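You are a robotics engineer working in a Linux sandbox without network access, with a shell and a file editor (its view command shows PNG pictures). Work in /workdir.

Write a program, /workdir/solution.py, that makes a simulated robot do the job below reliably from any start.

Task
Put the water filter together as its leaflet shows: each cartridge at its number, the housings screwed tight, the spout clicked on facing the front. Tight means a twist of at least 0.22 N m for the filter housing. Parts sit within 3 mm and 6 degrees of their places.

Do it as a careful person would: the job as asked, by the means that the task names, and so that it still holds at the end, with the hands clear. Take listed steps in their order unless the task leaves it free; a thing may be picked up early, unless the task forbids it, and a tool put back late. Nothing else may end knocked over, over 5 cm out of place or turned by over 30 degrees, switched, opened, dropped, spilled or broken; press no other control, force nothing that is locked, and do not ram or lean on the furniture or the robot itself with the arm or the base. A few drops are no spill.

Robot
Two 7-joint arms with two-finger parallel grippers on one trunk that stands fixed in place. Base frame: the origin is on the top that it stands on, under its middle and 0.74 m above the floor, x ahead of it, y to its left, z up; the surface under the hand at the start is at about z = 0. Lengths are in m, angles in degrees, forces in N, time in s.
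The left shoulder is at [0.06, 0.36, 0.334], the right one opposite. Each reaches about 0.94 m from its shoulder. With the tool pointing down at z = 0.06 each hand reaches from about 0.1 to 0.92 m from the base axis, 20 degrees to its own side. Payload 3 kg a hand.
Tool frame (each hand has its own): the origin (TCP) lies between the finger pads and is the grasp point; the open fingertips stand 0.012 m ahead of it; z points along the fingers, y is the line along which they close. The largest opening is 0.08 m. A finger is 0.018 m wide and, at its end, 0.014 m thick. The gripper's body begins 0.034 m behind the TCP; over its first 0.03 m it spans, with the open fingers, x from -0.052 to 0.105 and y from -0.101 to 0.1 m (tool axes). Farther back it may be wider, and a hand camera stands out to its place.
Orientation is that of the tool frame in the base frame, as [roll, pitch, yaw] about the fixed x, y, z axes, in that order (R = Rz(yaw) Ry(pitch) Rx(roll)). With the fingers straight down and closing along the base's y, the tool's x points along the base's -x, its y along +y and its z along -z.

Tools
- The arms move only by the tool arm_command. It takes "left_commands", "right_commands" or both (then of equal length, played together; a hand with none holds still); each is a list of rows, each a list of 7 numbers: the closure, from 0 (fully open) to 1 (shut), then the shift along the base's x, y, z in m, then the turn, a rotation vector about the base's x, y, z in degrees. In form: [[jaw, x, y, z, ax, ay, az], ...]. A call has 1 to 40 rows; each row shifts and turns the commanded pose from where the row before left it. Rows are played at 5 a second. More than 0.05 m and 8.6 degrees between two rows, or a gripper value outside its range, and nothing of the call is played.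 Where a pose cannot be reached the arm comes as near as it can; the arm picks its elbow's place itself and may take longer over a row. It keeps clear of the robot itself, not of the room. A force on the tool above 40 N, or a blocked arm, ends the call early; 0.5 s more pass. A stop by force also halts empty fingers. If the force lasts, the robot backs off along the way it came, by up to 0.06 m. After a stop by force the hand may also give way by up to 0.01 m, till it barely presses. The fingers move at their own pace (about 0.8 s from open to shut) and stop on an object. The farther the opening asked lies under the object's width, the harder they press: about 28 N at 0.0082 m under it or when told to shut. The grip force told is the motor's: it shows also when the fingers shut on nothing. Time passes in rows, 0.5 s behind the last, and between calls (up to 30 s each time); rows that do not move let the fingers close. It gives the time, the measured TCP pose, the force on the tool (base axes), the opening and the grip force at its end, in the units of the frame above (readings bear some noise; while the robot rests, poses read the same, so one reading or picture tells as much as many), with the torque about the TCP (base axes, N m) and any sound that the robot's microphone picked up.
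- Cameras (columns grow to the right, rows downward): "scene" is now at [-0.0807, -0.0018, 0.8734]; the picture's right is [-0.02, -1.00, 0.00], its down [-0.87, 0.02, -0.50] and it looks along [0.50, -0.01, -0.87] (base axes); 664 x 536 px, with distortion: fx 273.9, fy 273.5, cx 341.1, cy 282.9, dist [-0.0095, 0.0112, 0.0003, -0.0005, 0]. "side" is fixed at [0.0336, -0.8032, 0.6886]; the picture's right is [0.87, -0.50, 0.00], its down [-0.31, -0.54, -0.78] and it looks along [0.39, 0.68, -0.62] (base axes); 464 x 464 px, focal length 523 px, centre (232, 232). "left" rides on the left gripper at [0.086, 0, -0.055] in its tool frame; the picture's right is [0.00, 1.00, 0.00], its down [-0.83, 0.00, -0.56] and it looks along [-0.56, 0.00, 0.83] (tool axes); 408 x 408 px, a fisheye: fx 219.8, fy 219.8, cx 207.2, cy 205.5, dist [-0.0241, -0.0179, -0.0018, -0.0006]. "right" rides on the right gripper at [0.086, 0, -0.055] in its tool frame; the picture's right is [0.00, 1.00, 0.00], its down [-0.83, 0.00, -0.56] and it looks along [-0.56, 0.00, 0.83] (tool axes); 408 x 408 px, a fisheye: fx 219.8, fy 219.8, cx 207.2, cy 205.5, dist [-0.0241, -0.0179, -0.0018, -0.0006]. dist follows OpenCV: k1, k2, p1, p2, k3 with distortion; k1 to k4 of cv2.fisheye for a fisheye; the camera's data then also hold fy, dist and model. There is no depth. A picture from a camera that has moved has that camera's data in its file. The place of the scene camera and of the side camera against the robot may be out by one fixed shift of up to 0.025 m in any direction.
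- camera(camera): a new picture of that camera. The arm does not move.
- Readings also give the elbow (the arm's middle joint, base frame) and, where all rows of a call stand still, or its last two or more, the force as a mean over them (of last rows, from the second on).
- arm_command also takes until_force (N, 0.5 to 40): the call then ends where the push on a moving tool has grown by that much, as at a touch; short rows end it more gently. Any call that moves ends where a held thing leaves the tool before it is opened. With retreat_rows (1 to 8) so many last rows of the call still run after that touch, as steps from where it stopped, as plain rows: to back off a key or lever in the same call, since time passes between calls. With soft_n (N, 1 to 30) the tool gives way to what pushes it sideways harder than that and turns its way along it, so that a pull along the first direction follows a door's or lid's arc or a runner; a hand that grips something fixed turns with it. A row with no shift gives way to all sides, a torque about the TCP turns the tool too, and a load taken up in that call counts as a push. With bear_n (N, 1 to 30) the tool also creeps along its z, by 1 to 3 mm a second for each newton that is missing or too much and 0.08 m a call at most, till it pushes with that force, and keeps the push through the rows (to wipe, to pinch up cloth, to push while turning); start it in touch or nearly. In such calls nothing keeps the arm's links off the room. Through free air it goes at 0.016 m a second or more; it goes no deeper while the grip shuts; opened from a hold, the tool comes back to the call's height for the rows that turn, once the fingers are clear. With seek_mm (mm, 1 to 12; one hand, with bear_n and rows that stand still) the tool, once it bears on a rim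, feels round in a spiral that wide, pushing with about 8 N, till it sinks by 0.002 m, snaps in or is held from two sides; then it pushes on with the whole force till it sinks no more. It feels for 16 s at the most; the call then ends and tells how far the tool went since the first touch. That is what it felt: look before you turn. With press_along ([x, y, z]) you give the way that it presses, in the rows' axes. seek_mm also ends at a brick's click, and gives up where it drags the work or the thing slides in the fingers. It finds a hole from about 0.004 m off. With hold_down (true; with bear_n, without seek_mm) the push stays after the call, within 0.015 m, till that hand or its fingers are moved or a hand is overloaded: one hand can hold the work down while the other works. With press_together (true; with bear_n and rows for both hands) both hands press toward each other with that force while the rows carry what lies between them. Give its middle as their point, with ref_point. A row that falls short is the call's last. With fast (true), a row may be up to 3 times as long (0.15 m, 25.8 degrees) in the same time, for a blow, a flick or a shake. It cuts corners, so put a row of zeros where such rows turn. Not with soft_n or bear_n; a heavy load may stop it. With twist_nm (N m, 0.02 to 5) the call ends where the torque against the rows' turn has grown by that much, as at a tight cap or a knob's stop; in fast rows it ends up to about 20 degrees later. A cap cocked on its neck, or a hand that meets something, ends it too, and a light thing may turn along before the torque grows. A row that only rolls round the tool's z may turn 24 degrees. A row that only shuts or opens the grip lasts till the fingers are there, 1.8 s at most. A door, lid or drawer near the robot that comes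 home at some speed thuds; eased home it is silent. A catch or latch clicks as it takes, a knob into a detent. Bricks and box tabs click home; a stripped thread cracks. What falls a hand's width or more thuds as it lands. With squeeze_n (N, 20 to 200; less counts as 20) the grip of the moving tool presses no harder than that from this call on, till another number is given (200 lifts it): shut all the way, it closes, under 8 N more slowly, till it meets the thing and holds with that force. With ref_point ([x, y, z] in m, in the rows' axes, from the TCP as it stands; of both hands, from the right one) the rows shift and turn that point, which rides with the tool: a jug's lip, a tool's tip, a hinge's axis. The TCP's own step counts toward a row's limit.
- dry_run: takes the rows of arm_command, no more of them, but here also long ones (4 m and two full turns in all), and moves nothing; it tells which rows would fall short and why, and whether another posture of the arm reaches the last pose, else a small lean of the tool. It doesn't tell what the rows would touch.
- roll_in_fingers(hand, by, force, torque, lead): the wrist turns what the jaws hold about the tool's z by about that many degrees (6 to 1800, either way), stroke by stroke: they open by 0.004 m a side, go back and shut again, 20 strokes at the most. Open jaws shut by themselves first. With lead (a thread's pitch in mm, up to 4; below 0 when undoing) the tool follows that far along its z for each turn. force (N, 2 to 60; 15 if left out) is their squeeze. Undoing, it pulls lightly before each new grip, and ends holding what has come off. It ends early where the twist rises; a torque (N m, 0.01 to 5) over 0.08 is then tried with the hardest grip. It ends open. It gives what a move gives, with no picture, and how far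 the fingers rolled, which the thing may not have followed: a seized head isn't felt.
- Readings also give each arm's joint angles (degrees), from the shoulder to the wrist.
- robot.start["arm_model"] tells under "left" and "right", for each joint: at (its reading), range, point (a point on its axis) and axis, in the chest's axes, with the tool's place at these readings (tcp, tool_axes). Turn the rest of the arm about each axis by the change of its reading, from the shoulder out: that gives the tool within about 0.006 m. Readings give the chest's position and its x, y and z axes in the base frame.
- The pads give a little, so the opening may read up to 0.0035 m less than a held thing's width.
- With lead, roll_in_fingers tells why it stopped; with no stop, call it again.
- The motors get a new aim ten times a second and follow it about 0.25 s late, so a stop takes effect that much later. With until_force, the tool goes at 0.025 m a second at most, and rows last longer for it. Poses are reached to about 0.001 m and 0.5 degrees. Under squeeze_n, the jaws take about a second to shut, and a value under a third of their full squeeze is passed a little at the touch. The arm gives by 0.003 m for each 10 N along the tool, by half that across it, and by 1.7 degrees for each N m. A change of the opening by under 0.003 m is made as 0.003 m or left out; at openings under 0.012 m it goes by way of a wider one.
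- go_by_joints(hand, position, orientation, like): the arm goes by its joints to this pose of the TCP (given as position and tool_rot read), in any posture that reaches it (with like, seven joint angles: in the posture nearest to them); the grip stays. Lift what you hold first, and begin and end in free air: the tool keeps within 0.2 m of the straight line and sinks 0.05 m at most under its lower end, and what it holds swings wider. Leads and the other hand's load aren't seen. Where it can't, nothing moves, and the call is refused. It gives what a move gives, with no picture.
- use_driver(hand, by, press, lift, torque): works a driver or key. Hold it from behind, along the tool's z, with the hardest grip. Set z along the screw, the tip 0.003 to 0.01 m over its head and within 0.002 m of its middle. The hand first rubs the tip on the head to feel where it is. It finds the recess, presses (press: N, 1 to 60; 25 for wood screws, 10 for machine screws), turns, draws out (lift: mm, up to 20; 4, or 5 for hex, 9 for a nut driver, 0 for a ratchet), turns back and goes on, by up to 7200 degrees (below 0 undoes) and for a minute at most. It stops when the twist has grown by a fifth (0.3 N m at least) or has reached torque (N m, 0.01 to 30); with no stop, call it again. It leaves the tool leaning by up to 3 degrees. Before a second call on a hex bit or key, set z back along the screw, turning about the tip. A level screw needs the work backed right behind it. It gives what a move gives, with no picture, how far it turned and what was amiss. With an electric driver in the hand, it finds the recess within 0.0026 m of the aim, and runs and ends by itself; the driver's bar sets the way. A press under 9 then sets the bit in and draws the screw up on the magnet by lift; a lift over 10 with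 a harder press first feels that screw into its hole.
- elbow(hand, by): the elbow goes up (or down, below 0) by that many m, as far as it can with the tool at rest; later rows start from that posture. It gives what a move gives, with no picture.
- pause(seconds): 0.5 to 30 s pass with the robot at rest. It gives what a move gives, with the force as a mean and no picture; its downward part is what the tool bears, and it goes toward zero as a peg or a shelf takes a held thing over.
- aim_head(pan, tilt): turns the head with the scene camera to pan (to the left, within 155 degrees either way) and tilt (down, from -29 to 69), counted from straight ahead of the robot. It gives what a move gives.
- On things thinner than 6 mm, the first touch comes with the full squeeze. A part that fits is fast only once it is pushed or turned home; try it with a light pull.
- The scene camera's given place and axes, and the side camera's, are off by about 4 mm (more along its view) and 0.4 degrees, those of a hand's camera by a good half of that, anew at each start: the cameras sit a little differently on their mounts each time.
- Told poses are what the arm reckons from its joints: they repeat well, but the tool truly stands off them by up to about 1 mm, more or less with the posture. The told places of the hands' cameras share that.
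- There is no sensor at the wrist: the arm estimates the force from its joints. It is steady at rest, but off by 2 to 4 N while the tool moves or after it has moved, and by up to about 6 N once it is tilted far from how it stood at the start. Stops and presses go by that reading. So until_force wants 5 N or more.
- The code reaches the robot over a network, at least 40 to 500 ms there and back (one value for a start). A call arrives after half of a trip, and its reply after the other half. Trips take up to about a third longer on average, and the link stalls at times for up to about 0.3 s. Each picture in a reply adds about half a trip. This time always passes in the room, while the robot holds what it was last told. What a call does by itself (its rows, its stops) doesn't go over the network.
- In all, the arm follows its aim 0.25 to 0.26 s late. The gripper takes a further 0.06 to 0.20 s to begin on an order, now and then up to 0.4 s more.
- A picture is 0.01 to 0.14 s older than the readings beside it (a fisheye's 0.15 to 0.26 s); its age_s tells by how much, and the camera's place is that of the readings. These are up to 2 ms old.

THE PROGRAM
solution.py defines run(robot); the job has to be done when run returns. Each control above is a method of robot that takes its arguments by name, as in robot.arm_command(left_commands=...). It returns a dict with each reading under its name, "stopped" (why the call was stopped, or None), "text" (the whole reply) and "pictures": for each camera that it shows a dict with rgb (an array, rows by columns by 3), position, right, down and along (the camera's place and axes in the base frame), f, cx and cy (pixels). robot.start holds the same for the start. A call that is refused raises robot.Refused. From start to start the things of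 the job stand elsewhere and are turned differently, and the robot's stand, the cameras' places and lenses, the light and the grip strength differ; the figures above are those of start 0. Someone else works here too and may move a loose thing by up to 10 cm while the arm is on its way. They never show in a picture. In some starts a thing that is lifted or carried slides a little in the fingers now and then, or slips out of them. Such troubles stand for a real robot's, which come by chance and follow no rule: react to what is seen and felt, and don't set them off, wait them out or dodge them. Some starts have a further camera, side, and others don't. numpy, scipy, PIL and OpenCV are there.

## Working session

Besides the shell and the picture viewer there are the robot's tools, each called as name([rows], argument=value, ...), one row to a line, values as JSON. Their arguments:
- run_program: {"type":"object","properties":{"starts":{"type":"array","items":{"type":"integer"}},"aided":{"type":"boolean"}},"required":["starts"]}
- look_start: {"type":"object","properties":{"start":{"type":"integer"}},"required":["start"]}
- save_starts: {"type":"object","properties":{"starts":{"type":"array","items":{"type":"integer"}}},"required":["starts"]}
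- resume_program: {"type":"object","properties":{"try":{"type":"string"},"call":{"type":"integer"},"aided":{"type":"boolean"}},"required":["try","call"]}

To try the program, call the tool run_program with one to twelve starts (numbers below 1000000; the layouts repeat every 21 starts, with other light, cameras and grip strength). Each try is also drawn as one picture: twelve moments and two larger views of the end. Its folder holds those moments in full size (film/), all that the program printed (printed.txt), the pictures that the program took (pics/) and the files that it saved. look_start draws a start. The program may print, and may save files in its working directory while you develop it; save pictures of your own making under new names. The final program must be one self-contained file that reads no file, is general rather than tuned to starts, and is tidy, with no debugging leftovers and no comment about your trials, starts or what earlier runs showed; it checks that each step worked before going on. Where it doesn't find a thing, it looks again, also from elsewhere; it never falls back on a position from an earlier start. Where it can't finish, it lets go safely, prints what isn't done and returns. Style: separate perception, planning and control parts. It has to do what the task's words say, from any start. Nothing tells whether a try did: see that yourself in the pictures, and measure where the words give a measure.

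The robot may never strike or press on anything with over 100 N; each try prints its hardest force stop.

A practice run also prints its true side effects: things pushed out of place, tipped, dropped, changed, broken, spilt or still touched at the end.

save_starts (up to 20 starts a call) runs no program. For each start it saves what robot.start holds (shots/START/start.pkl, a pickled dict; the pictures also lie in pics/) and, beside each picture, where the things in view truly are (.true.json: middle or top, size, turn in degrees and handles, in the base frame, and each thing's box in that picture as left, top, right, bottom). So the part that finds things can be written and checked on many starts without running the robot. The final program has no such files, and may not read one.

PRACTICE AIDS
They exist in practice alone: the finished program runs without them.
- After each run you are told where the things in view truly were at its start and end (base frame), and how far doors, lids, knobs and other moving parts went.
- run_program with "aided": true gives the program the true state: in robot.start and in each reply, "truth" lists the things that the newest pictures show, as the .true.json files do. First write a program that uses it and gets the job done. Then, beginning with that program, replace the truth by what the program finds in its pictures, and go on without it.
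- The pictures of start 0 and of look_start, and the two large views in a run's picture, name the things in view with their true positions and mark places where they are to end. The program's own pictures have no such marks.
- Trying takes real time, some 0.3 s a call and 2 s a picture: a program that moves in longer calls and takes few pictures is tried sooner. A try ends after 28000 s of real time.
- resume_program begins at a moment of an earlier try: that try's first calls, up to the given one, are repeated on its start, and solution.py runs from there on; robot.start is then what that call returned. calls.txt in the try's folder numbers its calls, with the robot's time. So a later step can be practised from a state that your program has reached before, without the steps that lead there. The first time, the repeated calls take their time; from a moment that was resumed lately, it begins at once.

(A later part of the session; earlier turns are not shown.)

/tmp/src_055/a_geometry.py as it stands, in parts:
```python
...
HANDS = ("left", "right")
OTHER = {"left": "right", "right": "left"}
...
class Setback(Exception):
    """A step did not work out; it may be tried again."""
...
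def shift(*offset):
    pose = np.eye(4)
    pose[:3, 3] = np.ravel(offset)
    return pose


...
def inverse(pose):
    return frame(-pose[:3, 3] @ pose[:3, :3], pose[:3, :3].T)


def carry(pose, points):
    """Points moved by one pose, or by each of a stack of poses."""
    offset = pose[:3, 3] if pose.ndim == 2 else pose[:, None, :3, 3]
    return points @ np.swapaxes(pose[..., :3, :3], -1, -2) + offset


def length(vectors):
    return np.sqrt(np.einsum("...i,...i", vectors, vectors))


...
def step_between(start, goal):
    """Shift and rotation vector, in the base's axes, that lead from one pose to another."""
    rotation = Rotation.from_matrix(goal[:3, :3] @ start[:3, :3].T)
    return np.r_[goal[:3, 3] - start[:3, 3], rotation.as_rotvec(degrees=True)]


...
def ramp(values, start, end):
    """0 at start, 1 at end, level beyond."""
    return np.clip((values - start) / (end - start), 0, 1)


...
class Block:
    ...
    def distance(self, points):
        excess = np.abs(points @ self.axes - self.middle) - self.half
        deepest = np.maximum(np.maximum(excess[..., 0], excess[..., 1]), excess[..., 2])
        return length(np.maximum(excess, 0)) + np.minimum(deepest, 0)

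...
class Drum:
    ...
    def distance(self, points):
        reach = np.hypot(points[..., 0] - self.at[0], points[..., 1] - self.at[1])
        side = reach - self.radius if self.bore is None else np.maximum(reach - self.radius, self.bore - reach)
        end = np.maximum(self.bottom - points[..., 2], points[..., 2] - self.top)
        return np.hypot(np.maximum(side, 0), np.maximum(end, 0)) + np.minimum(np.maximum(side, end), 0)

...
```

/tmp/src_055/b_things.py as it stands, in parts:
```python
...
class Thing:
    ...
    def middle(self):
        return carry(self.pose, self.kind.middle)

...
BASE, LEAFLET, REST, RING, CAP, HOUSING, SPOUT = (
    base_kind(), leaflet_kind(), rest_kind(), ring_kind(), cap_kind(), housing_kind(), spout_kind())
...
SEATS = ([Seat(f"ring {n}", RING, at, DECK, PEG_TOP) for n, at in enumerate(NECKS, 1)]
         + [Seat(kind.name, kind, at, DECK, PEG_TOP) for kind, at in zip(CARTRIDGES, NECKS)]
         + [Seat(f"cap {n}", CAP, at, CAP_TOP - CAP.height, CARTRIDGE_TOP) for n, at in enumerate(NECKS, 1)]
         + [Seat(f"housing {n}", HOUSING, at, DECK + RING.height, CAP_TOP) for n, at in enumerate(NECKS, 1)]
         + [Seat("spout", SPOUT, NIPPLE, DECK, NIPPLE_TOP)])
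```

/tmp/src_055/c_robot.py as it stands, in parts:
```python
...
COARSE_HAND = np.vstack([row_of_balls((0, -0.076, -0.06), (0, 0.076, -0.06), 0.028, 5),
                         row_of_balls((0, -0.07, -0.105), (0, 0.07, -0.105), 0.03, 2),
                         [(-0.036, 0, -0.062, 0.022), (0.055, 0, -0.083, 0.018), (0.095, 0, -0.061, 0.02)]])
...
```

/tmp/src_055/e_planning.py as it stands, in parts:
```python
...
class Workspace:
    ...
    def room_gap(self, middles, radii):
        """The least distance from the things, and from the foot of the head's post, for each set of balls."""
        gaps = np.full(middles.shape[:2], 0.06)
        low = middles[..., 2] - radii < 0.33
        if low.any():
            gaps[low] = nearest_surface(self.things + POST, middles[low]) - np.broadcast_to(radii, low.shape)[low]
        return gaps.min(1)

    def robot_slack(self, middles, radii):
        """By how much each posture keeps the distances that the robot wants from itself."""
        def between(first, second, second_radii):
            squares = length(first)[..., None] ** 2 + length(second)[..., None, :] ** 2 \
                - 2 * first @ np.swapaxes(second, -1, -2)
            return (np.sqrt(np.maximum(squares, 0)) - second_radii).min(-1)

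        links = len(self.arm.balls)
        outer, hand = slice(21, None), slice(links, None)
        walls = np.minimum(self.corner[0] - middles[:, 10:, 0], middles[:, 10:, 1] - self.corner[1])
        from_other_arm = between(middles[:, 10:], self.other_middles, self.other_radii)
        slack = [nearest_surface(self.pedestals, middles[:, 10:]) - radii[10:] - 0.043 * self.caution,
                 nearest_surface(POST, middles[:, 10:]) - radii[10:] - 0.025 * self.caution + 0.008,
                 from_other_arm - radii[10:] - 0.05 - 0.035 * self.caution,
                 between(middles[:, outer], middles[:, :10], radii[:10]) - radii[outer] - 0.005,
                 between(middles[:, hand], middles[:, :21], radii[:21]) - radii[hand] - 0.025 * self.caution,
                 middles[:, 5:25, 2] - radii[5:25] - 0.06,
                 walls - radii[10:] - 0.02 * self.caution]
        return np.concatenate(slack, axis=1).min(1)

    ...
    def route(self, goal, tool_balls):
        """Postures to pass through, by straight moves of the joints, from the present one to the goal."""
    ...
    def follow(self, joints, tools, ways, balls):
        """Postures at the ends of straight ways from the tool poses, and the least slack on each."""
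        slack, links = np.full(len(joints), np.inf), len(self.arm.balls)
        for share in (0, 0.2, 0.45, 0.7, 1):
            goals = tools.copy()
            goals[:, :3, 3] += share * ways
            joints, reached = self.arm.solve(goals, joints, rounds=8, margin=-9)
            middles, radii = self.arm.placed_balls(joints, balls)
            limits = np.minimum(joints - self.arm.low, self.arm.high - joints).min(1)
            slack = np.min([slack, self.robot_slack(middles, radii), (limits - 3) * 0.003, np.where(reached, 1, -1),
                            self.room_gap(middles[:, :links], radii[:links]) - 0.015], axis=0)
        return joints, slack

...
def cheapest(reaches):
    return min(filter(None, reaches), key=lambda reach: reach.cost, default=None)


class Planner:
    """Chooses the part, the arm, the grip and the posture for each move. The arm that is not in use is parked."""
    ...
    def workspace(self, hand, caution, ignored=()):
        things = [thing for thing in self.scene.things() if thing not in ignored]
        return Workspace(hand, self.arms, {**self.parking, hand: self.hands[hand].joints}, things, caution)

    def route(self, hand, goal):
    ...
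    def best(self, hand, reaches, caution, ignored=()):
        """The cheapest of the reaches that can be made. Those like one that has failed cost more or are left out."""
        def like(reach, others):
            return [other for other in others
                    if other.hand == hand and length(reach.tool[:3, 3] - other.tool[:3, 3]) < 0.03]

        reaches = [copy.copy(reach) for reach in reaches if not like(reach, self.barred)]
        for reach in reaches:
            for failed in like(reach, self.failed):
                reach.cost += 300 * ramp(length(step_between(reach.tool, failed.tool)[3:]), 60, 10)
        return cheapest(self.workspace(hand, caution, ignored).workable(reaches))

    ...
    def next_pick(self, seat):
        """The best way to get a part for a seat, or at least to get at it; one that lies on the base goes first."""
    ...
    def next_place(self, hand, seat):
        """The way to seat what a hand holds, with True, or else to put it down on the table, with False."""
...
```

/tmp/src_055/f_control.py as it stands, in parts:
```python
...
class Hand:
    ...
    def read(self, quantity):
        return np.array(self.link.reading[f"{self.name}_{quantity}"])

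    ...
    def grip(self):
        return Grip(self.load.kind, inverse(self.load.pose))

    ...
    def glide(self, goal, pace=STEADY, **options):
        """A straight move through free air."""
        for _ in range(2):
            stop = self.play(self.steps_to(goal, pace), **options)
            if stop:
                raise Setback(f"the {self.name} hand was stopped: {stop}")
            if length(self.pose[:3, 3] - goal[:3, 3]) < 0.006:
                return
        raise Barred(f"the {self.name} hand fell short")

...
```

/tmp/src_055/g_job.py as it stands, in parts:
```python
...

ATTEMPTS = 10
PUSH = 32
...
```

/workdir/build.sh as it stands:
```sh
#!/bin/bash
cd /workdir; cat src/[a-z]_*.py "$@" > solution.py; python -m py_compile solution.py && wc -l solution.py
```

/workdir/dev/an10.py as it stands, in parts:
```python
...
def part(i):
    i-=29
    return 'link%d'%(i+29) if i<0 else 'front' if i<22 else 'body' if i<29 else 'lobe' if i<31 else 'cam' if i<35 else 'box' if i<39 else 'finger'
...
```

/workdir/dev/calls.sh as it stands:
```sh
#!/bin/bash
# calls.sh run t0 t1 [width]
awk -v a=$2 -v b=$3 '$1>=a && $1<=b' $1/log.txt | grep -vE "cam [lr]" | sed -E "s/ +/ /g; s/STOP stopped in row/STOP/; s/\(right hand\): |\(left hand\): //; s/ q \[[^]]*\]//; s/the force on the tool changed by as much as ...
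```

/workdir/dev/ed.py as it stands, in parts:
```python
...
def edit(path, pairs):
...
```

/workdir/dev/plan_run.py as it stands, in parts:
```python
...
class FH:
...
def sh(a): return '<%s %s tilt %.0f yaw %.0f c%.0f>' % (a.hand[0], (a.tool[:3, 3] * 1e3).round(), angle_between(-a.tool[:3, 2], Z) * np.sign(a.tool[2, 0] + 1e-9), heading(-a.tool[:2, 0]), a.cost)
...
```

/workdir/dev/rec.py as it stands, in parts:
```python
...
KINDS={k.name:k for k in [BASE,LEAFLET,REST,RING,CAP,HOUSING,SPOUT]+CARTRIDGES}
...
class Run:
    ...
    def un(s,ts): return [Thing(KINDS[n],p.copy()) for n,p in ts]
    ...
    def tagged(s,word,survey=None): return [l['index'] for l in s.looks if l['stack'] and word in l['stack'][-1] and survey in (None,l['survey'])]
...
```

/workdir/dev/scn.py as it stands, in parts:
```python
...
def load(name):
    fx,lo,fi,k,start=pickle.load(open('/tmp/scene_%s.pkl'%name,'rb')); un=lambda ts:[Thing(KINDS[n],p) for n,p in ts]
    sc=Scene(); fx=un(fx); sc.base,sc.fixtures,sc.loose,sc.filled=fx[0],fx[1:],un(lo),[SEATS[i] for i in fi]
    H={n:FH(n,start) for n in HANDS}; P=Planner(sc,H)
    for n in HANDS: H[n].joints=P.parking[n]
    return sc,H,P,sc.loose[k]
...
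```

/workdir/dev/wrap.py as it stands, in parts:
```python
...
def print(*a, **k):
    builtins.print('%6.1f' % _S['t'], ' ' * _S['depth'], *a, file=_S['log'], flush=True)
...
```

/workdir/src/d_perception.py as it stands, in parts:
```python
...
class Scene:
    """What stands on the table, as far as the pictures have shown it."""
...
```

```bash
cd /workdir && dev/calls.sh runs/055_start69 1012 1045 300; grep -h "= inspect.*spout" runs/05[015]*/log.txt | sed -E 's/ +/ /g' | cut -c1-170
```

```text
1014.8 . #592 arm r 9 x [-1.3 1.6 -98.5 1.8 -0. 2.8] -> [321. -139.8 106.5] [-178.9 56.9 -80.8] F [-2.8 0.3 0.3] Mz 0.06 gap 20.7 41.9 
1014.8 = check_load in tool [-0.8 -0.1 8.3] [-48.9 -0.4] spout at [295.6 -133.3 102.5] lean 1.7 yaw 1.9 | err [-0.4 0.7 0.5] tt 1 yaw 0.0 (0.1s)
1014.8 = track_base base at [321.3 5.5 30.] lean 0.0 yaw 0.0 | err [1.3 -1.5 0.] tt 0 yaw 0.0 (0.1s)
1016.5 . #594 arm r 4 x [1. -1.9 -15.4 1.7 0.4 -1.9] -> [321.8 -141.8 92.1] [-179.1 58.8 -82.8] F [-2.2 1.9 0.7] Mz 0.07 gap 20.7 42.1 
1017.4 . #595 arm r 1 x [0.2 0.1 -0.8 -0.1 -0. -0.1] {until_force: 12} -> [321.4 -141.5 91.] [-179.1 58.8 -82.7] F [-1.6 2.5 1.1] Mz 0.12 gap 20.7 42.0 
1018.1 . #596 arm r 1 x [0.5 -0.1 0.1 -0.1 -0. -0.1] {until_force: 12} -> [322.5 -141.5 91.4] [-179.2 58.3 -83.4] F [-2.1 0.8 1.3] Mz 0.24 gap 20.7 42.0 
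1019.0 . #597 arm r 1 x [-0.4 -0.1 -0.2 0.3 0. 0.4] {until_force: 12} -> [322.6 -141.5 91.1] [-179. 58.8 -82.7] F [-2.1 2.2 0.6] Mz 0.13 gap 20.7 42.7 
1019.8 . #598 arm r 1 x [-0.5 -0.1 0. -0.2 0. -0.1] {until_force: 12} -> [321.7 -141.4 90.8] [-179.1 58.8 -82.8] F [-1.8 0.9 0.2] Mz 0.11 gap 20.7 42.4 
1020.6 . #599 arm r 1 x [0.2 -0.2 0.3 -0.1 -0. -0.1] {until_force: 12} -> [321.6 -142.4 91.7] [-179.2 58.3 -82.8] F [-1.3 2.2 1.2] Mz 0.1 gap 20.7 42.0 
1021.4 . #600 arm r 1 x [0.3 0.6 -0.5 0.3 0. -0.1] {until_force: 12} -> [321.7 -141.2 91.6] [-179. 58.8 -82.7] F [-0.9 1.2 -0.1] Mz 0.23 gap 20.7 42.4 
1022.2 . #601 arm r 1 x [0.2 -0.4 -0.4 -0.2 0. -0.1] {until_force: 12} -> [322.3 -142.2 90.9] [-179. 58.8 -82.7] F [-2.2 1.5 -0.4] Mz 0.09 gap 20.7 42.1 
1023.0 . #602 arm r 1 x [-0.2 0.4 0.2 -0.2 0. -0.1] {until_force: 12} -> [322.2 -141.1 90.6] [-179.2 58.3 -83.4] F [-1.2 1. -0.1] Mz 0.11 gap 20.7 42.1 
1023.8 . #603 arm r 1 x [-0.2 -0.5 0.4 0.3 0. 0.4] {until_force: 12} -> [322.4 -142.3 91.6] [-179. 58.8 -82.7] F [-2.1 2.3 -0.8] Mz -0.04 gap 20.7 42.2 
1024.6 . #604 arm r 1 x [-0.3 0.5 -0.4 -0.2 0. -0.1] {until_force: 12} -> [321. -141.1 91.1] [-179. 58.8 -82.7] F [-2.1 3.1 -1.3] Mz 0.13 gap 20.7 42.4 
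1025.4 . #605 arm r 1 x [0.8 -0.5 0. -0.2 0. -0.1] {until_force: 12} -> [322.3 -142. 91.1] [-179.1 58.3 -82.8] F [-2. 3.7 -0.3] Mz 0.02 gap 20.7 41.9 
1026.2 . #606 arm r 1 x [-0.2 0.3 0. 0.3 0. -0.1] {until_force: 12} -> [322.2 -142.2 90.8] [-180. 58.8 -83.5] F [-1.6 2. -0.1] Mz 0.18 gap 20.7 42.6 
1026.2 > lower spout
1027.5 . #607 arm r 8 x [0. 0. -15.7 0] {until_force: 9} -> [322.4 -142.3 87.6] [-180. 58.8 -83.5] F [-2. 0.8 1.4] Mz 0.12 gap 20.7 41.7 STOP 3 force
1032.9 . #608 arm r 5 x [0] {bear_n: 12, seek_mm: 4, press_along: [0, 0, -1]} -> [321.6 -138.8 75.4] [179.8 59.2 -83.6] F [-2. 1.4 4.8] Mz 0.17 gap 20.7 42.3 STOP 5 it sank and bears again, or is held from two sides
1034.1 . #609 arm r 4 x [0. 0. -7.4 0] {until_force: 9} -> [321. -137.8 74.1] [180. 59.1 -83.2] F [-2.3 3.2 0.5] Mz 0.29 gap 20.7 42.5 STOP 3 force
1035.5 . #610 arm r 3 x [0] -> [321.2 -138.7 74.7] [-179.9 59.1 -83.4] F [-1.3 1.3 0.2] Mz 0.16 gap 37.8 0.0 
1037.5 . #611 arm r 7 x [16.5 -144.9 87.3 0] -> [337.4 -284.1 162.] [-179.9 59.1 -83.5] F [-0.1 3.7 0.] Mz 0.13 gap 37.8 0.1 
1037.5 > secure spout
1037.5 = track_base base at [319.7 7. 30.] lean 0.0 yaw 0.0 | err [-0.3 0] tt 0 yaw 0.0 (0.1s)
1037.5 = inspect off [0.4 0.1 -0.8] spout at [296.3 -127. 69.] lean 2.0 yaw -13.7 | err [0.3 4. 0.] tt 0 yaw -2.0 (0.3s)
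1037.5 spout: the spout does not face the front
1037.5 > recover 
1037.5 > secure spout
1037.5 = track_base base at [320. 7.3 30.] lean 0.0 yaw 0.0 | err [0. 0.3 0.] tt 0 yaw 0.0 (0.1s)
1037.5 = inspect off [0.1 0.1 -1.1] spout at [295.8 -132.9 69.7] lean 4.4 yaw 1.1 | err [-0.2 -1.9 0.7] tt 0 yaw -2.0 (0.3s)
1037.5 > finish 
1041.2 . #614 go_ r -> [401.7 -332.6 241.2] [140.8 15. -128.3] F [-3. 2.5 2.4] Mz -0.09 gap 37.8 0.1 
1043.7 . #615 go_ r -> [460.5 -419.9 360.3] [-179.9 -22.1 179.8] F [-2.5 0.5 0.8] Mz 0.04 gap 37.8 0.2 
1043.7 The water filter is put together.
1401.9 = inspect off [ 0.3 0.4 -0.3] spout at [ 238.1 -178.7 69.2] lean 0.3 yaw -0.5 | err [-0.9 1.3 0.2] true tilt 0 yaw -1.0 (0.2s)
1096.3 = inspect off [0.2 0.5 0.8] spout at [293.3 -80.7 70.4] lean 0.5 yaw 0.0 | err [0.3 1.3 1.4] true tilt 0 yaw 0.0 (0.2s)
1032.8 = inspect off [-0.2 1. 1.7] spout at [ 344.6 -131.3 71.3] lean 0.4 yaw 0.1 | err [-1.4 0.7 2.3] true tilt 0 yaw 0.0 (0.2s)
1035.2 = inspect off [-0.4 1.1 -0.6] spout at [294.2 -81.5 69.1] lean 0.5 yaw -0.5 | err [-0.8 0.5 0.1] true tilt 0 yaw 0.0 (0.2s)
1196.0 = inspect off [-0. 0.1 -3.5] spout at [ 342.7 -134.4 65.8] lean 1.3 yaw 0.6 | err [-1.3 -3.4 -3.2] true tilt 0 yaw -2.0 (0.3s)
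1503.8 = inspect off [-0.1 1.1 0.1] spout at [ 284.2 -125.3 69.9] lean 0.8 yaw -5.2 | err [-0.8 -0.3 0.9] true tilt 0 yaw -5.0 (0.3s)
1383.7 = inspect off [0.6 0.9 1.7] spout at [ 241.3 -132.9 71.4] lean 0.4 yaw -0.8 | err [-0.7 -0.9 2.4] true tilt 0 yaw -1.0 (0.3s)
 995.4 = inspect off [0.5 0.7 3.3] spout at [346.2 -81.8 73.1] lean 0.9 yaw 0.2 | err [ 1.2 -0.8 4.1] true tilt 0 yaw 0.0 (0.2s)
1619.3 = inspect off [0.6 1. 0.1] spout at [ 244.5 -133. 69.1] lean 1.4 yaw 1.2 | err [ 0.5 -0. 0.1] true tilt 0 yaw 1.0 (0.3s)
1527.7 = inspect off [0.1 0.3 0.4] spout at [ 294.4 -230.1 70.1] lean 0.5 yaw -0.9 | err [-1.6 0.9 1.1] true tilt 0 yaw -1.0 (0.3s)
1376.4 = inspect off [0.8 0.9 5.2] spout at [ 343.9 -130.6 75.2] lean 1.2 yaw -0.6 | err [-0.1 -0.6 6.2] true tilt 0 yaw -1.0 (0.3s)
1066.0 = inspect off [-0.3 1.1 1. ] spout at [ 342.9 -228.1 70.5] lean 0.1 yaw -0.9 | err [-1.1 -1.1 1.5] true tilt 0 yaw -1.0 (0.3s)
1121.6 = inspect off [-0.3 0.2 1. ] spout at [295.5 -32.2 70.7] lean 2.6 yaw -0.6 | err [-0.5 -1.2 1.7] true tilt 0 yaw -2.0 (0.3s)
1402.4 = inspect off [-0.1 0.9 -1.5] spout at [ 243. -131.1 68.2] lean 0.4 yaw 1.1 | err [-1. -0.1 -0.8] true tilt 0 yaw 1.0 (0.2s)
1049.8 = inspect off [-0.2 1.2 2.4] spout at [ 293.3 -181.5 71.8] lean 0.4 yaw -0.1 | err [-0.7 0.5 2.8] true tilt 0 yaw 0.0 (0.3s)
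1173.5 = inspect off [0.5 0.7 2.9] spout at [ 295.7 -181.5 72.6] lean 0.7 yaw 0.3 | err [0.7 0.5 3.6] true tilt 0 yaw 1.0 (0.3s)
1037.5 = inspect off [ 0.4 0.1 -0.8] spout at [ 296.3 -127. 69. ] lean 2.0 yaw -13.7 | err [0.3 4. 0. ] true tilt 0 yaw -2.0 (0.3s)
1037.5 = inspect off [ 0.1 0.1 -1.1] spout at [ 295.8 -132.9 69.7] lean 4.4 yaw 1.1 | err [-0.2 -1.9 0.7] true tilt 0 yaw -2.0 (0.3s)
1168.0 = inspect off [-0.2 1.1 1.5] spout at [242.2 -80.8 71.2] lean 0.4 yaw -0.9 | err [-0.8 0.2 2.2] true tilt 0 yaw -1.0 (0.3s)
1075.0 = inspect off [ 0.2 0.6 -0.8] spout at [ 245.6 -181.2 69.2] lean 1.5 yaw 0.6 | err [0.6 0.8 0.2] true tilt 0 yaw 1.0 (0.3s)
1187.7 = inspect off [-0.1 0.9 -1.1] spout at [ 344.4 -132.2 68.9] lean 1.1 yaw -0.2 | err [-1.6 -0.2 -0.1] true tilt 0 yaw 0.0 (0.3s)
```

```bash
cd /workdir && head -12 dev/q60.py dev/q61.py dev/q65.py | cut -c1-220; cat dev/ed.py; ls runs | awk -F_ '{print $1}' | uniq -c | tail -16; for r in runs/0{41,42,43,44,45,46,47,48,49,50,51,55}_*; do [ -f $r/record.pkl ] && echo -n "${r#runs/} "; done
```

```text
==> dev/q60.py <==
# the looks at given times, with the believed part drawn:  run kind t1 t2 ...
exec(open('/workdir/dev/rec.py').read())
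R=Run(sys.argv[1]); kind=KINDS[sys.argv[2]]; ims=[]
for t in sys.argv[3:]:
    i=look_at(R,float(t)); v=R.view(i); sc=R.scene(i); part=min((p for p in sc.loose if p.kind is kind),key=lambda p:length(p.middle-R.by[i]['tool'][:3,3]))
    others=sc.things(but=part)
    print(t,i,[round(judged(g,[v],others,AT_REST,0.004)[0],2) for g in [part]+nudged(part)],len(visible_edges(part,v,others)[0]),[ (x['centre'],x['tilt'],x['yaw']) for x in R.truth(i) if NAMES[kind.name] in x['name']])
    ims.append(label(cv2.resize(draw(v,[part],others,4,(part.middle,110),R.raw(i)['rgb']),(420,420),interpolation=cv2.INTER_AREA),str(t)))
sheet(ims,3)

==> dev/q61.py <==
# chains of plans for a spout that lies at random places:  run count seed
import sys; A=sys.argv[1:]; sys.argv=sys.argv[:1]
exec(open('/workdir/dev/plan_run.py').read())
R,sc,H,P=setup('runs/'+A[0]); del R; rng=np.random.default_rng(int(A[2])); seat=SEATS[-1]; print('base',sc.base.pose[:3,3])
used=[]
for nm in 'direct_pick staged_pick relaid_pick'.split():
    def wrap(f,nm=nm):
        def g(s,*a,**k):
            r=f(s,*a,**k)
            if r: r.how=nm[:6]+'%.1f'%a[2]
            return r
        return g

==> dev/q65.py <==
# the search on recorded surveys against what the run itself found:  run...
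exec(open('/workdir/dev/rec.py').read())
for run in sys.argv[1:]:
    R=Run('runs/'+run); log=open('runs/'+run+'/log.txt').read(); surveys=sorted({l['survey'] for l in R.looks})[:9:2]; out=[]
    for sv in surveys:
        idx=R.tagged('survey',sv); later=[l['index'] for l in R.looks if l['index']>idx[-1]]
        if not later: continue
        was=R.scene(later[0]); sc=R.scene(idx[-1]); held=[t.kind for t in R.held(idx[-1])]
        now=max(rep.get('time_s',0) for n,k,rep in R.record[:idx[-1]] if isinstance(rep,dict))
        import re
        sc.fallen={KINDS[m[2]] for m in re.finditer(r'^ *([0-9.]+) +DROP \w+ (.*?) at',log,re.M) if float(m[1])<now}
        t0=time.time(); sc.find_parts([R.view(i) for i in idx],held)
import re
def edit(path, pairs):
    s = open(path).read()
    for old, new in pairs:
        if isinstance(old, tuple):
            a = s.index(old[0]); b = s.index(old[1], a) if old[1] else len(s); s = s[:a] + new + s[b:]
        else:
            assert s.count(old) == 1, (path, s.count(old), old); s = s.replace(old, new)
    open(path, 'w').write(s)
      8 041
      6 042
      8 043
      1 044
      1 045
      2 046
      6 047
      2 048
      6 049
      2 050
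     10 051
      8 052
     10 053
      1 054
     10 055
      1 056
041_start1 041_start11 041_start12 041_start13 041_start3 041_start4 041_start6 041_start9 042_start14 042_start15 042_start16 042_start17 042_start18 042_start19 043_start20 043_start26 043_start35 043_start36 043_start37 043_start38 043_start39 043_start40 044_start20 045_start20 046_start41 046_start62 047_start28 047_start29 047_start30 047_start31 047_start32 047_start33 048_start0 048_start5 049_start43 049_start44 049_start45 049_start46 049_start48 049_start49 050_start50 050_start61 051_start51 051_start52 051_start53 051_start54 051_start55 051_start56 051_start57 051_start58 051_start59 051_start60 055_start63 055_start64 055_start65 055_start66 055_start67 055_start68 055_start69 055_start70 055_start71 055_start72 
```

```bash
cd /workdir && cat > dev/q86.py <<'E'
# saves the scene after the first survey of runs, for quick planner regressions
exec(open('/workdir/dev/rec.py').read())
out={}
for path in sys.argv[1:]:
    R=Run(path); idx=R.tagged('survey',1); later=[l['index'] for l in R.looks if l['index']>idx[-1]]
    if not later: continue
    l=R.by[later[0]]
    out[path[5:]]=({k:v for k,v in R.record[0][2].items() if k not in('pictures','truth')},{k:l[k] for k in('base','fixtures','loose')}); del R
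pickle.dump(out,open('/workdir/dev/scenes.pkl','wb')); print(len(out))
E
./build.sh dev/wrap.py; OPENBLAS_NUM_THREADS=1 timeout 500 python dev/q86.py runs/055_* runs/051_* runs/050_* runs/049_* runs/048_* runs/047_* runs/046_* runs/043_* runs/041_start3
cat > dev/q87.py <<'E'
# the planner on saved scenes: q87.py part nparts
import sys; A=sys.argv[1:]; sys.argv=sys.argv[:1]
exec(open('/workdir/dev/plan_run.py').read())
S=pickle.load(open('/workdir/dev/scenes.pkl','rb')); names=sorted(S,key=lambda n:(int(n.split('start')[1])%21,n))
if A[0].isdigit(): 
    seen={}; [seen.setdefault(int(n.split('start')[1])%21,[]).append(n) for n in names]; names=[v[-1] for v in seen.values()][int(A[0])::int(A[1])]
else: names=A
_best=Planner.best
def best(s,hand,reaches,caution,ignored=()):
    r=_best(s,hand,reaches,caution,ignored)
    if r: r.caution=caution
    return r
Planner.best=best
for n in names:
    start,l=S[n]; un=lambda ts:[Thing(KINDS[k],p.copy()) for k,p in ts]
    sc=Scene(); sc.base=un(l['base'])[0]; sc.fixtures=un(l['fixtures']); sc.loose=un(l['loose'])
    H={h:FH(h,start) for h in HANDS}; P=Planner(sc,H); t0=time.time(); out=[]
    for h in HANDS: H[h].joints=P.parking[h]
    for seat in SEATS:
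        w=''
        try:
            for k in range(5):
                r=P.next_pick(seat); h=H[r.hand]; H[OTHER[r.hand]].joints=P.parking[OTHER[r.hand]]
                if not r.grip: w+='SHOVE'; sc.loose.remove(r.part); break
                P.route(r.hand,r.joints); h.joints=r.joints; sc.loose.remove(r.part); h.load=Thing(r.part.kind,inverse(r.grip.tool))
                p,seated=P.next_place(r.hand,seat); P.route(r.hand,p.joints); h.joints=p.joints; h.load=None
                c={1.0:'.',0.7:'m',0.45:'T'}; w+=('' if r.part.kind is seat.kind else 'c')+c[r.caution]+c[p.caution]
                if seated: break
                sc.loose.append(Thing(r.part.kind,p.target))
        except Setback as e: w+='FAIL(%s)'%e; [setattr(h,'load',None) for h in H.values()]
        sc.filled.append(seat); out.append(w)
    print('%2d'%(int(n.split('start')[1])%21),n,' '.join(out),'%.0fs'%(time.time()-t0),flush=True)
E
head -5 dev/offline.py
(OPENBLAS_NUM_THREADS=1 timeout 560 python dev/q87.py 0 2 > /tmp/a0.txt & OPENBLAS_NUM_THREADS=1 timeout 560 python dev/q87.py 1 2 > /tmp/a1.txt; wait); sort -n /tmp/a0.txt /tmp/a1.txt | tee /tmp/before.txt
```

```text
2540 solution.py
47
import pickle,sys,time,glob,os
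sys.path.insert(0,'/workdir'); sys.path.insert(0,'/workdir/dev')
from util_truth import truth
for f in sorted(glob.glob('/workdir/src/[a-z]_*.py')): exec(compile(open(f).read(),f,'exec'))
exec(open('/workdir/dev/truthlib.py').read())
 0 055_start63 .. .. .. .. .. .. .. .. .. .. .. .. .. 40s
 1 055_start64 .. .. .. .. .. .. .. .. .. .. .. .. .... 48s
 2 055_start65 .. .. .. .. .. .. .. .. .. .. .. .... ...... 57s
 3 055_start66 .. .. .. .. .. .. .. .. T. .. .. .. .. 58s
 4 055_start67 .. .. .. .. .. .. .. .. c.... .. .. .. .. 47s
 5 055_start68 .. .. .. .. .. .. .. .. .. .. .. .... .. 56s
 6 055_start69 .. .. .. .. .. .. .. .. .. .. .. .. ...... 44s
 7 055_start70 .. .. .. .. .. .. .. .. m. .. .. .... .. 54s
 8 055_start71 .. .. .. .. .. .. .. .. .. .. .. .. .... 47s
 9 055_start72 .. .. .. .. .. .. .. .. cm.m. .. .. .. .. 59s
10 051_start52 .. .. .. .. .. .. .. .. .. .. .. .. .. 44s
11 051_start53 .. .. .. .. .. .. .. .. m. .. .. .. .... 54s
12 051_start54 .. .. .. .. .. .. .. .. .. .. .. .. .. 43s
13 051_start55 .. .. .. .. .. .. .. .. c..m. .. .. .. .. 43s
14 051_start56 .. .. .. .. .. .. .. .. .. .. .. .. .. 41s
15 051_start57 .. .. .. .. .. .. .. .. c.... .. .... .... .... 102s
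16 051_start58 .. .. .. .. .. .. .. .. .. .. .. .. .. 44s
17 051_start59 .. .. .. .. .. .. .. .. .. .. .. .... .. 67s
18 051_start60 .. .. .. .. .. .. .. .. .. .. .. .. .. 32s
20 046_start62 .. .. .. .. .. .. .. .. T. .. .. .... .. 57s
```

```bash
cd /workdir && cat > /tmp/e.py <<'E'
exec(open('dev/ed.py').read())
edit('src/e_planning.py', [
("""        outer, hand = slice(21, None), slice(links, None)
""", """        outer, hand = slice(21, None), slice(links, None)
        from_pedestals = np.where(np.arange(10, len(radii)) < links + len(COARSE_HAND), 0.043, 0.018) * self.caution
"""),
("radii[10:] - 0.043 * self.caution,", "radii[10:] - from_pedestals,"),
("""        slack, links = np.full(len(joints), np.inf), len(self.arm.balls)
""", """        slack, links = np.full(len(joints), np.inf), len(self.arm.balls)
        elbow_play = 0.015 * self.caution * (self.arm.link_of_ball < 6)
"""),
("self.room_gap(middles[:, :links], radii[:links]) - 0.015]", "self.room_gap(middles[:, :links], radii[:links] + elbow_play) - 0.015]"),
(("        def like(reach, others):", "        return cheapest(self.workspace(hand, caution, ignored)"),
"""        def turns_from(reach, others):
            return [length(step_between(reach.tool, other.tool)[3:]) for other in others
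                    if other.hand == hand and length(reach.tool[:3, 3] - other.tool[:3, 3]) < 0.03]

        def is_barred(reach):
            turns = turns_from(reach, self.barred)
            return min(turns, default=0) < 12 * len(turns) ** 2

        reaches = [copy.copy(reach) for reach in reaches if not is_barred(reach)]
        for reach in reaches:
            reach.cost += sum(300 * ramp(turned, 60, 10) for turned in turns_from(reach, self.failed + self.barred))
"""),
])
edit('src/f_control.py', [
("""                raise Setback(f"the {self.name} hand was stopped: {stop}")
""", """                raise (Barred if "blocked" in stop else Setback)(f"the {self.name} hand was stopped: {stop}")
"""),
])
edit('src/g_job.py', [("ATTEMPTS = 10", "ATTEMPTS = 12")])
E
python /tmp/e.py; sed -n 1,40p src/a_geometry.py; OPENBLAS_NUM_THREADS=1 timeout 100 python - <<'E'
import sys; sys.argv=sys.argv[:1]
exec(open('/workdir/dev/rec.py').read())
S=pickle.load(open('/workdir/dev/scenes.pkl','rb'))
for path in ['runs/043_start40','runs/042_start19']:
    R=Run(path); idx=R.tagged('survey',1); later=[l['index'] for l in R.looks if l['index']>idx[-1]]; l=R.by[later[0]]
    S[path[5:]]=({k:v for k,v in R.record[0][2].items() if k not in('pictures','truth')},{k:l[k] for k in('base','fixtures','loose')})
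pickle.dump(S,open('/workdir/dev/scenes.pkl','wb')); print(sorted(S))
E
```

```text
"""Assembles the water filter: rings, cartridges, caps, housings, spout.

The file has five parts: geometry, the models of things and robot, perception, planning and control,
followed by the job itself. Lengths are in metres, angles in degrees, poses are 4 x 4 matrices.
"""
import contextlib
import copy
import functools
import itertools
import operator

import cv2
import numpy as np
from scipy.ndimage import gaussian_filter
from scipy.spatial import ConvexHull
from scipy.spatial.transform import Rotation

HANDS = ("left", "right")
OTHER = {"left": "right", "right": "left"}
X, Y, Z = np.eye(3)


class Setback(Exception):
    """A step did not work out; it may be tried again."""


class Lost(Setback):
    """Something is not where it was believed to be, so the table has to be looked over again."""


class Barred(Setback):
    """An arm cannot get where it was meant to go."""


# ======================================================================================
# Geometry
# ======================================================================================

def shift(*offset):
    pose = np.eye(4)
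['041_start3', '042_start19', '043_start20', '043_start26', '043_start35', '043_start36', '043_start37', '043_start38', '043_start39', '043_start40', '046_start41', '046_start62', '047_start28', '047_start29', '047_start30', '047_start31', '047_start32', '047_start33', '048_start0', '048_start5', '049_start43', '049_start44', '049_start45', '049_start46', '049_start48', '049_start49', '050_start50', '050_start61', '051_start51', '051_start52', '051_start53', '051_start54', '051_start55', '051_start56', '051_start57', '051_start58', '051_start59', '051_start60', '055_start63', '055_start64', '055_start65', '055_start66', '055_start67', '055_start68', '055_start69', '055_start70', '055_start71', '055_start72']
```

```bash
cd /workdir && (OPENBLAS_NUM_THREADS=1 timeout 900 python dev/q87.py 0 2 > /tmp/a0.txt & OPENBLAS_NUM_THREADS=1 timeout 900 python dev/q87.py 1 2 > /tmp/a1.txt; wait); sort -n /tmp/a0.txt /tmp/a1.txt | tee /tmp/after.txt
```

```text
 0 055_start63 .. .. .. .. .. .. .. .. .. .. .. .. m. 40s
 1 055_start64 .. .. .. .. .. .. .. .. .. .. .. .. .... 49s
 2 055_start65 .. .. .. .. .. .. .. .. .. .. .. .... ...... 66s
 3 055_start66 .. .. .. .. .. .. .. .. m. .. .. .. .. 55s
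 4 055_start67 .. .. .. .. .. .. .. .. c.... .. .. .... .. 69s
 5 055_start68 .. .. .. .. .. .. .. .. .. .. .. .... .. 65s
 6 055_start69 .. .. .. .. .. .. .. .. .. .. .. .. .... 46s
 7 055_start70 .. .. .. .. .. .. .. .. m. .. .. .... .. 56s
 8 055_start71 .. .. .. .. .. .. .. .. .. .. .. .. .... 46s
 9 055_start72 .. .. .. .. .. .. .. .. c.... .. .. .. .. 49s
10 051_start52 .. .. .. .. .. .. .. .. .. .. .. .. .. 42s
11 051_start53 .. .. .. .. .. .. .. .. m. .. .. .. .... 50s
12 051_start54 .. .. .. .. .. .. .. .. .. .. .. .. .... 48s
13 051_start55 .. .. .. .. .. .. .. .. c..m. .. .. .. .. 45s
14 051_start56 .. .. .. .. .. .. .. .. .. .. .. .. .. 40s
15 051_start57 .. .. .. .. .. .. .. .. c.... .. ..m. .... .... 109s
16 051_start58 .. .. .. .. .. .. .. .. .. .. .. .. .. 42s
17 051_start59 .. .. .. .. .. .. .. .. m. .. .. .... .. 68s
18 051_start60 .. .. .. .. .. .. .. .. .. .. .. .. .. 33s
19 050_start61 .. .. .. .. .. .. .. .. .. .. .. .. .. 33s
20 046_start62 .. .. .. .. .. .. .. .. T. .. .. .... .. 65s
```

```bash
cd /workdir && for r in 043_start20 046_start41 046_start62; do echo == $r; grep -E "complete (cap 3|housing 1)|> (pick_up|set_down|insert cap 3)|cap 3:|!!" runs/$r/log.txt | sed -n '/complete cap 3/,/complete housing 1/p' | cut -c1-200 | head -20; done; cat > dev/q88.py <<'E'
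# the pick of the cap nearest to a pedestal, with its place varied
import sys; A=sys.argv[1:]; sys.argv=sys.argv[:1]
exec(open('/workdir/dev/plan_run.py').read())
S=pickle.load(open('/workdir/dev/scenes.pkl','rb'))
_best=Planner.best
def best(s,hand,reaches,caution,ignored=()):
    r=_best(s,hand,reaches,caution,ignored)
    if r: r.caution=caution
    return r
Planner.best=best
for n in A:
  for d in ((0,0),(-2,-2),(2,-2),(-3,-5),(0,-9)):
    start,l=S[n]; un=lambda ts:[Thing(KINDS[k],p.copy()) for k,p in ts]
    sc=Scene(); sc.base=un(l['base'])[0]; sc.fixtures=un(l['fixtures']); sc.loose=un(l['loose'])
    H={h:FH(h,start) for h in HANDS}; P=Planner(sc,H); t0=time.time()
    for h in HANDS: H[h].joints=P.parking[h]
    ped=P.arms['right'].pedestal
    cap=min((t for t in sc.loose if t.kind is CAP),key=lambda t:ped.distance(t.middle[None])[0]); cap.pose=shift(d[0]/1e3,d[1]/1e3,0)@cap.pose
    sc.loose=[t for t in sc.loose if t.kind in(HOUSING,SPOUT) or t is cap]; sc.filled=SEATS[:8]
    try:
        r=P.next_pick(SEATS[8]); g=lambda B:(ped.distance(carry(r.tool,B[:,:3]))-B[:,3]).min()*1e3
        print(n,(cap.middle*1e3).round(),r.part.kind.name,'pick' if r.grip else 'shove %s'%(r.way_out*1e3).round(),sh(r),r.caution,'hand %.0f cam %.0f'%(g(COARSE_HAND[:8]),g(COARSE_HAND[8:])),'%.0fs'%(time.time()-t0),flush=True)
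    except Setback as e: print(n,d,e)
E
(OPENBLAS_NUM_THREADS=1 timeout 500 python dev/q88.py 046_start62 > /tmp/a0.txt & OPENBLAS_NUM_THREADS=1 timeout 500 python dev/q88.py 055_start66 > /tmp/a1.txt; wait); cat /tmp/a0.txt /tmp/a1.txt
```

```text
== 043_start20
 621.5  > complete cap 3
 621.5   cap 3: no cap is within reach
 754.7   cap 3: no cap is within reach
 811.3   cap 3: no cap is within reach
 856.0   cap 3: no cap is within reach
 898.4   cap 3: no cap is within reach
 943.5   cap 3: no cap is within reach
 981.9   cap 3: no cap is within reach
1048.2   cap 3: no cap is within reach
1097.1   cap 3: no cap is within reach
1221.8   cap 3: no cap is within reach
== 046_start41
 453.4  > complete cap 3
 453.4   > pick_up <right [ 99.5 -40.7  17.3] tilt 28 yaw 15 cost 361 q [ 22.  -6.  41. 150.  29.  58.  27.]>
 473.6   > insert cap 3 <right [270.3 -69.  145.2] tilt 28 yaw 15 cost 81 q [ 14.  -6.  34. 146.  20.  65.  19.]>
 501.6  > complete housing 1
== 046_start62
 627.7  > complete cap 3
 627.7   > pick_up <right [ 97.9 -40.1  17.3] tilt 28 yaw 15 cost 379 q [ 22.  -6.  41. 150.  29.  58.  27.]>
 650.9   > insert cap 3 <right [271.3 -67.9 144.7] tilt 28 yaw 15 cost 81 q [ 14.  -6.  34. 146.  20.  65.  19.]>
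 680.6  > complete housing 1
046_start62 [ 256. -479.    7.] cap pick <r [ 259. -480.   17.] tilt 28 yaw -30 c285> 1.0 hand 162 cam 93 2s
046_start62 [ 254. -481.    7.] cap pick <r [ 257. -482.   17.] tilt 28 yaw -30 c285> 1.0 hand 161 cam 93 2s
046_start62 [ 258. -481.    7.] cap pick <r [ 261. -482.   17.] tilt 28 yaw -15 c282> 1.0 hand 161 cam 100 2s
046_start62 [ 253. -484.    7.] cap pick <r [ 256. -485.   17.] tilt 28 yaw -30 c285> 1.0 hand 163 cam 94 2s
046_start62 [ 256. -488.    7.] cap pick <r [ 259. -489.   17.] tilt 28 yaw -15 c283> 1.0 hand 161 cam 104 2s
055_start66 [  46. -222.    7.] cap pick <r [  48. -218.   17.] tilt 48 yaw 60 c525> 0.7 hand 55 cam 43 5s
055_start66 [  44. -224.    7.] cap pick <r [  46. -220.   17.] tilt 48 yaw 60 c532> 0.7 hand 53 cam 41 5s
055_start66 [  48. -224.    7.] cap pick <r [  50. -220.   17.] tilt 48 yaw 60 c529> 0.7 hand 54 cam 41 5s
055_start66 [  43. -227.    7.] cap pick <r [  45. -223.   17.] tilt 48 yaw 60 c541> 0.7 hand 50 cam 39 5s
055_start66 [  46. -231.    7.] cap pick <r [  48. -227.   17.] tilt 48 yaw 60 c530> 0.45 hand 47 cam 34 15s
```

```bash
cd /workdir && sed -e 's/key=lambda t:ped.distance(t.middle\[None\])\[0\]/key=lambda t:length(t.middle)/' -e 's/for d in ((0,0),(-2,-2),(2,-2),(-3,-5),(0,-9))/for d in ((0,0),(-2,2),(-2,-2),(0,3),(-4,3),(-7,5))/' dev/q88.py > dev/q89.py; (OPENBLAS_NUM_THREADS=1 timeout 500 python dev/q89.py 046_start62 > /tmp/a0.txt & OPENBLAS_NUM_THREADS=1 timeout 500 python dev/q89.py 043_start20 > /tmp/a1.txt; wait); cat /tmp/a0.txt /tmp/a1.txt
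```

```text
046_start62 [ 97. -41.   7.] cap pick <r [100. -40.  17.] tilt 28 yaw 15 c404> 0.45 hand 156 cam 209 7s
046_start62 [ 95. -39.   7.] cap pick <r [ 98. -38.  17.] tilt 28 yaw 15 c435> 0.45 hand 157 cam 211 7s
046_start62 [ 95. -43.   7.] cap pick <r [ 98. -42.  17.] tilt 28 yaw 15 c388> 0.45 hand 153 cam 207 7s
046_start62 [ 97. -38.   7.] cap pick <r [100. -37.  17.] tilt 28 yaw 15 c444> 0.45 hand 158 cam 212 7s
046_start62 [ 93. -38.   7.] cap pick <r [ 96. -37.  17.] tilt 28 yaw 15 c461> 0.45 hand 157 cam 212 7s
046_start62 [ 90. -36.   7.] cap shove [-37. -47.   0.] <l [132. -26.  18.] tilt -12 yaw 112 c1385> 0.45 hand 181 cam 157 11s
043_start20 [ 97. -41.   7.] cap pick <r [100. -41.  17.] tilt 28 yaw 15 c395> 0.45 hand 155 cam 209 7s
043_start20 [ 95. -39.   7.] cap pick <r [ 98. -39.  17.] tilt 28 yaw 15 c428> 0.45 hand 156 cam 210 7s
043_start20 [ 95. -43.   7.] cap pick <r [ 98. -43.  17.] tilt 28 yaw 15 c383> 0.45 hand 153 cam 207 7s
043_start20 [ 97. -38.   7.] cap pick <r [100. -38.  17.] tilt 28 yaw 15 c435> 0.45 hand 158 cam 212 7s
043_start20 [ 93. -38.   7.] cap pick <r [ 96. -38.  17.] tilt 28 yaw 15 c457> 0.45 hand 157 cam 211 7s
043_start20 [ 90. -36.   7.] cap shove [-22. -56.   0.] <l [127. -15.  18.] tilt -12 yaw 128 c1238> 0.45 hand 175 cam 190 12s
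```

```bash
cd /workdir && ./build.sh dev/wrap.py && awk 'length>120' src/*.py | head && rm -rf /tmp/src_057 && cp -r src /tmp/src_057
```

```text
2545 solution.py
```

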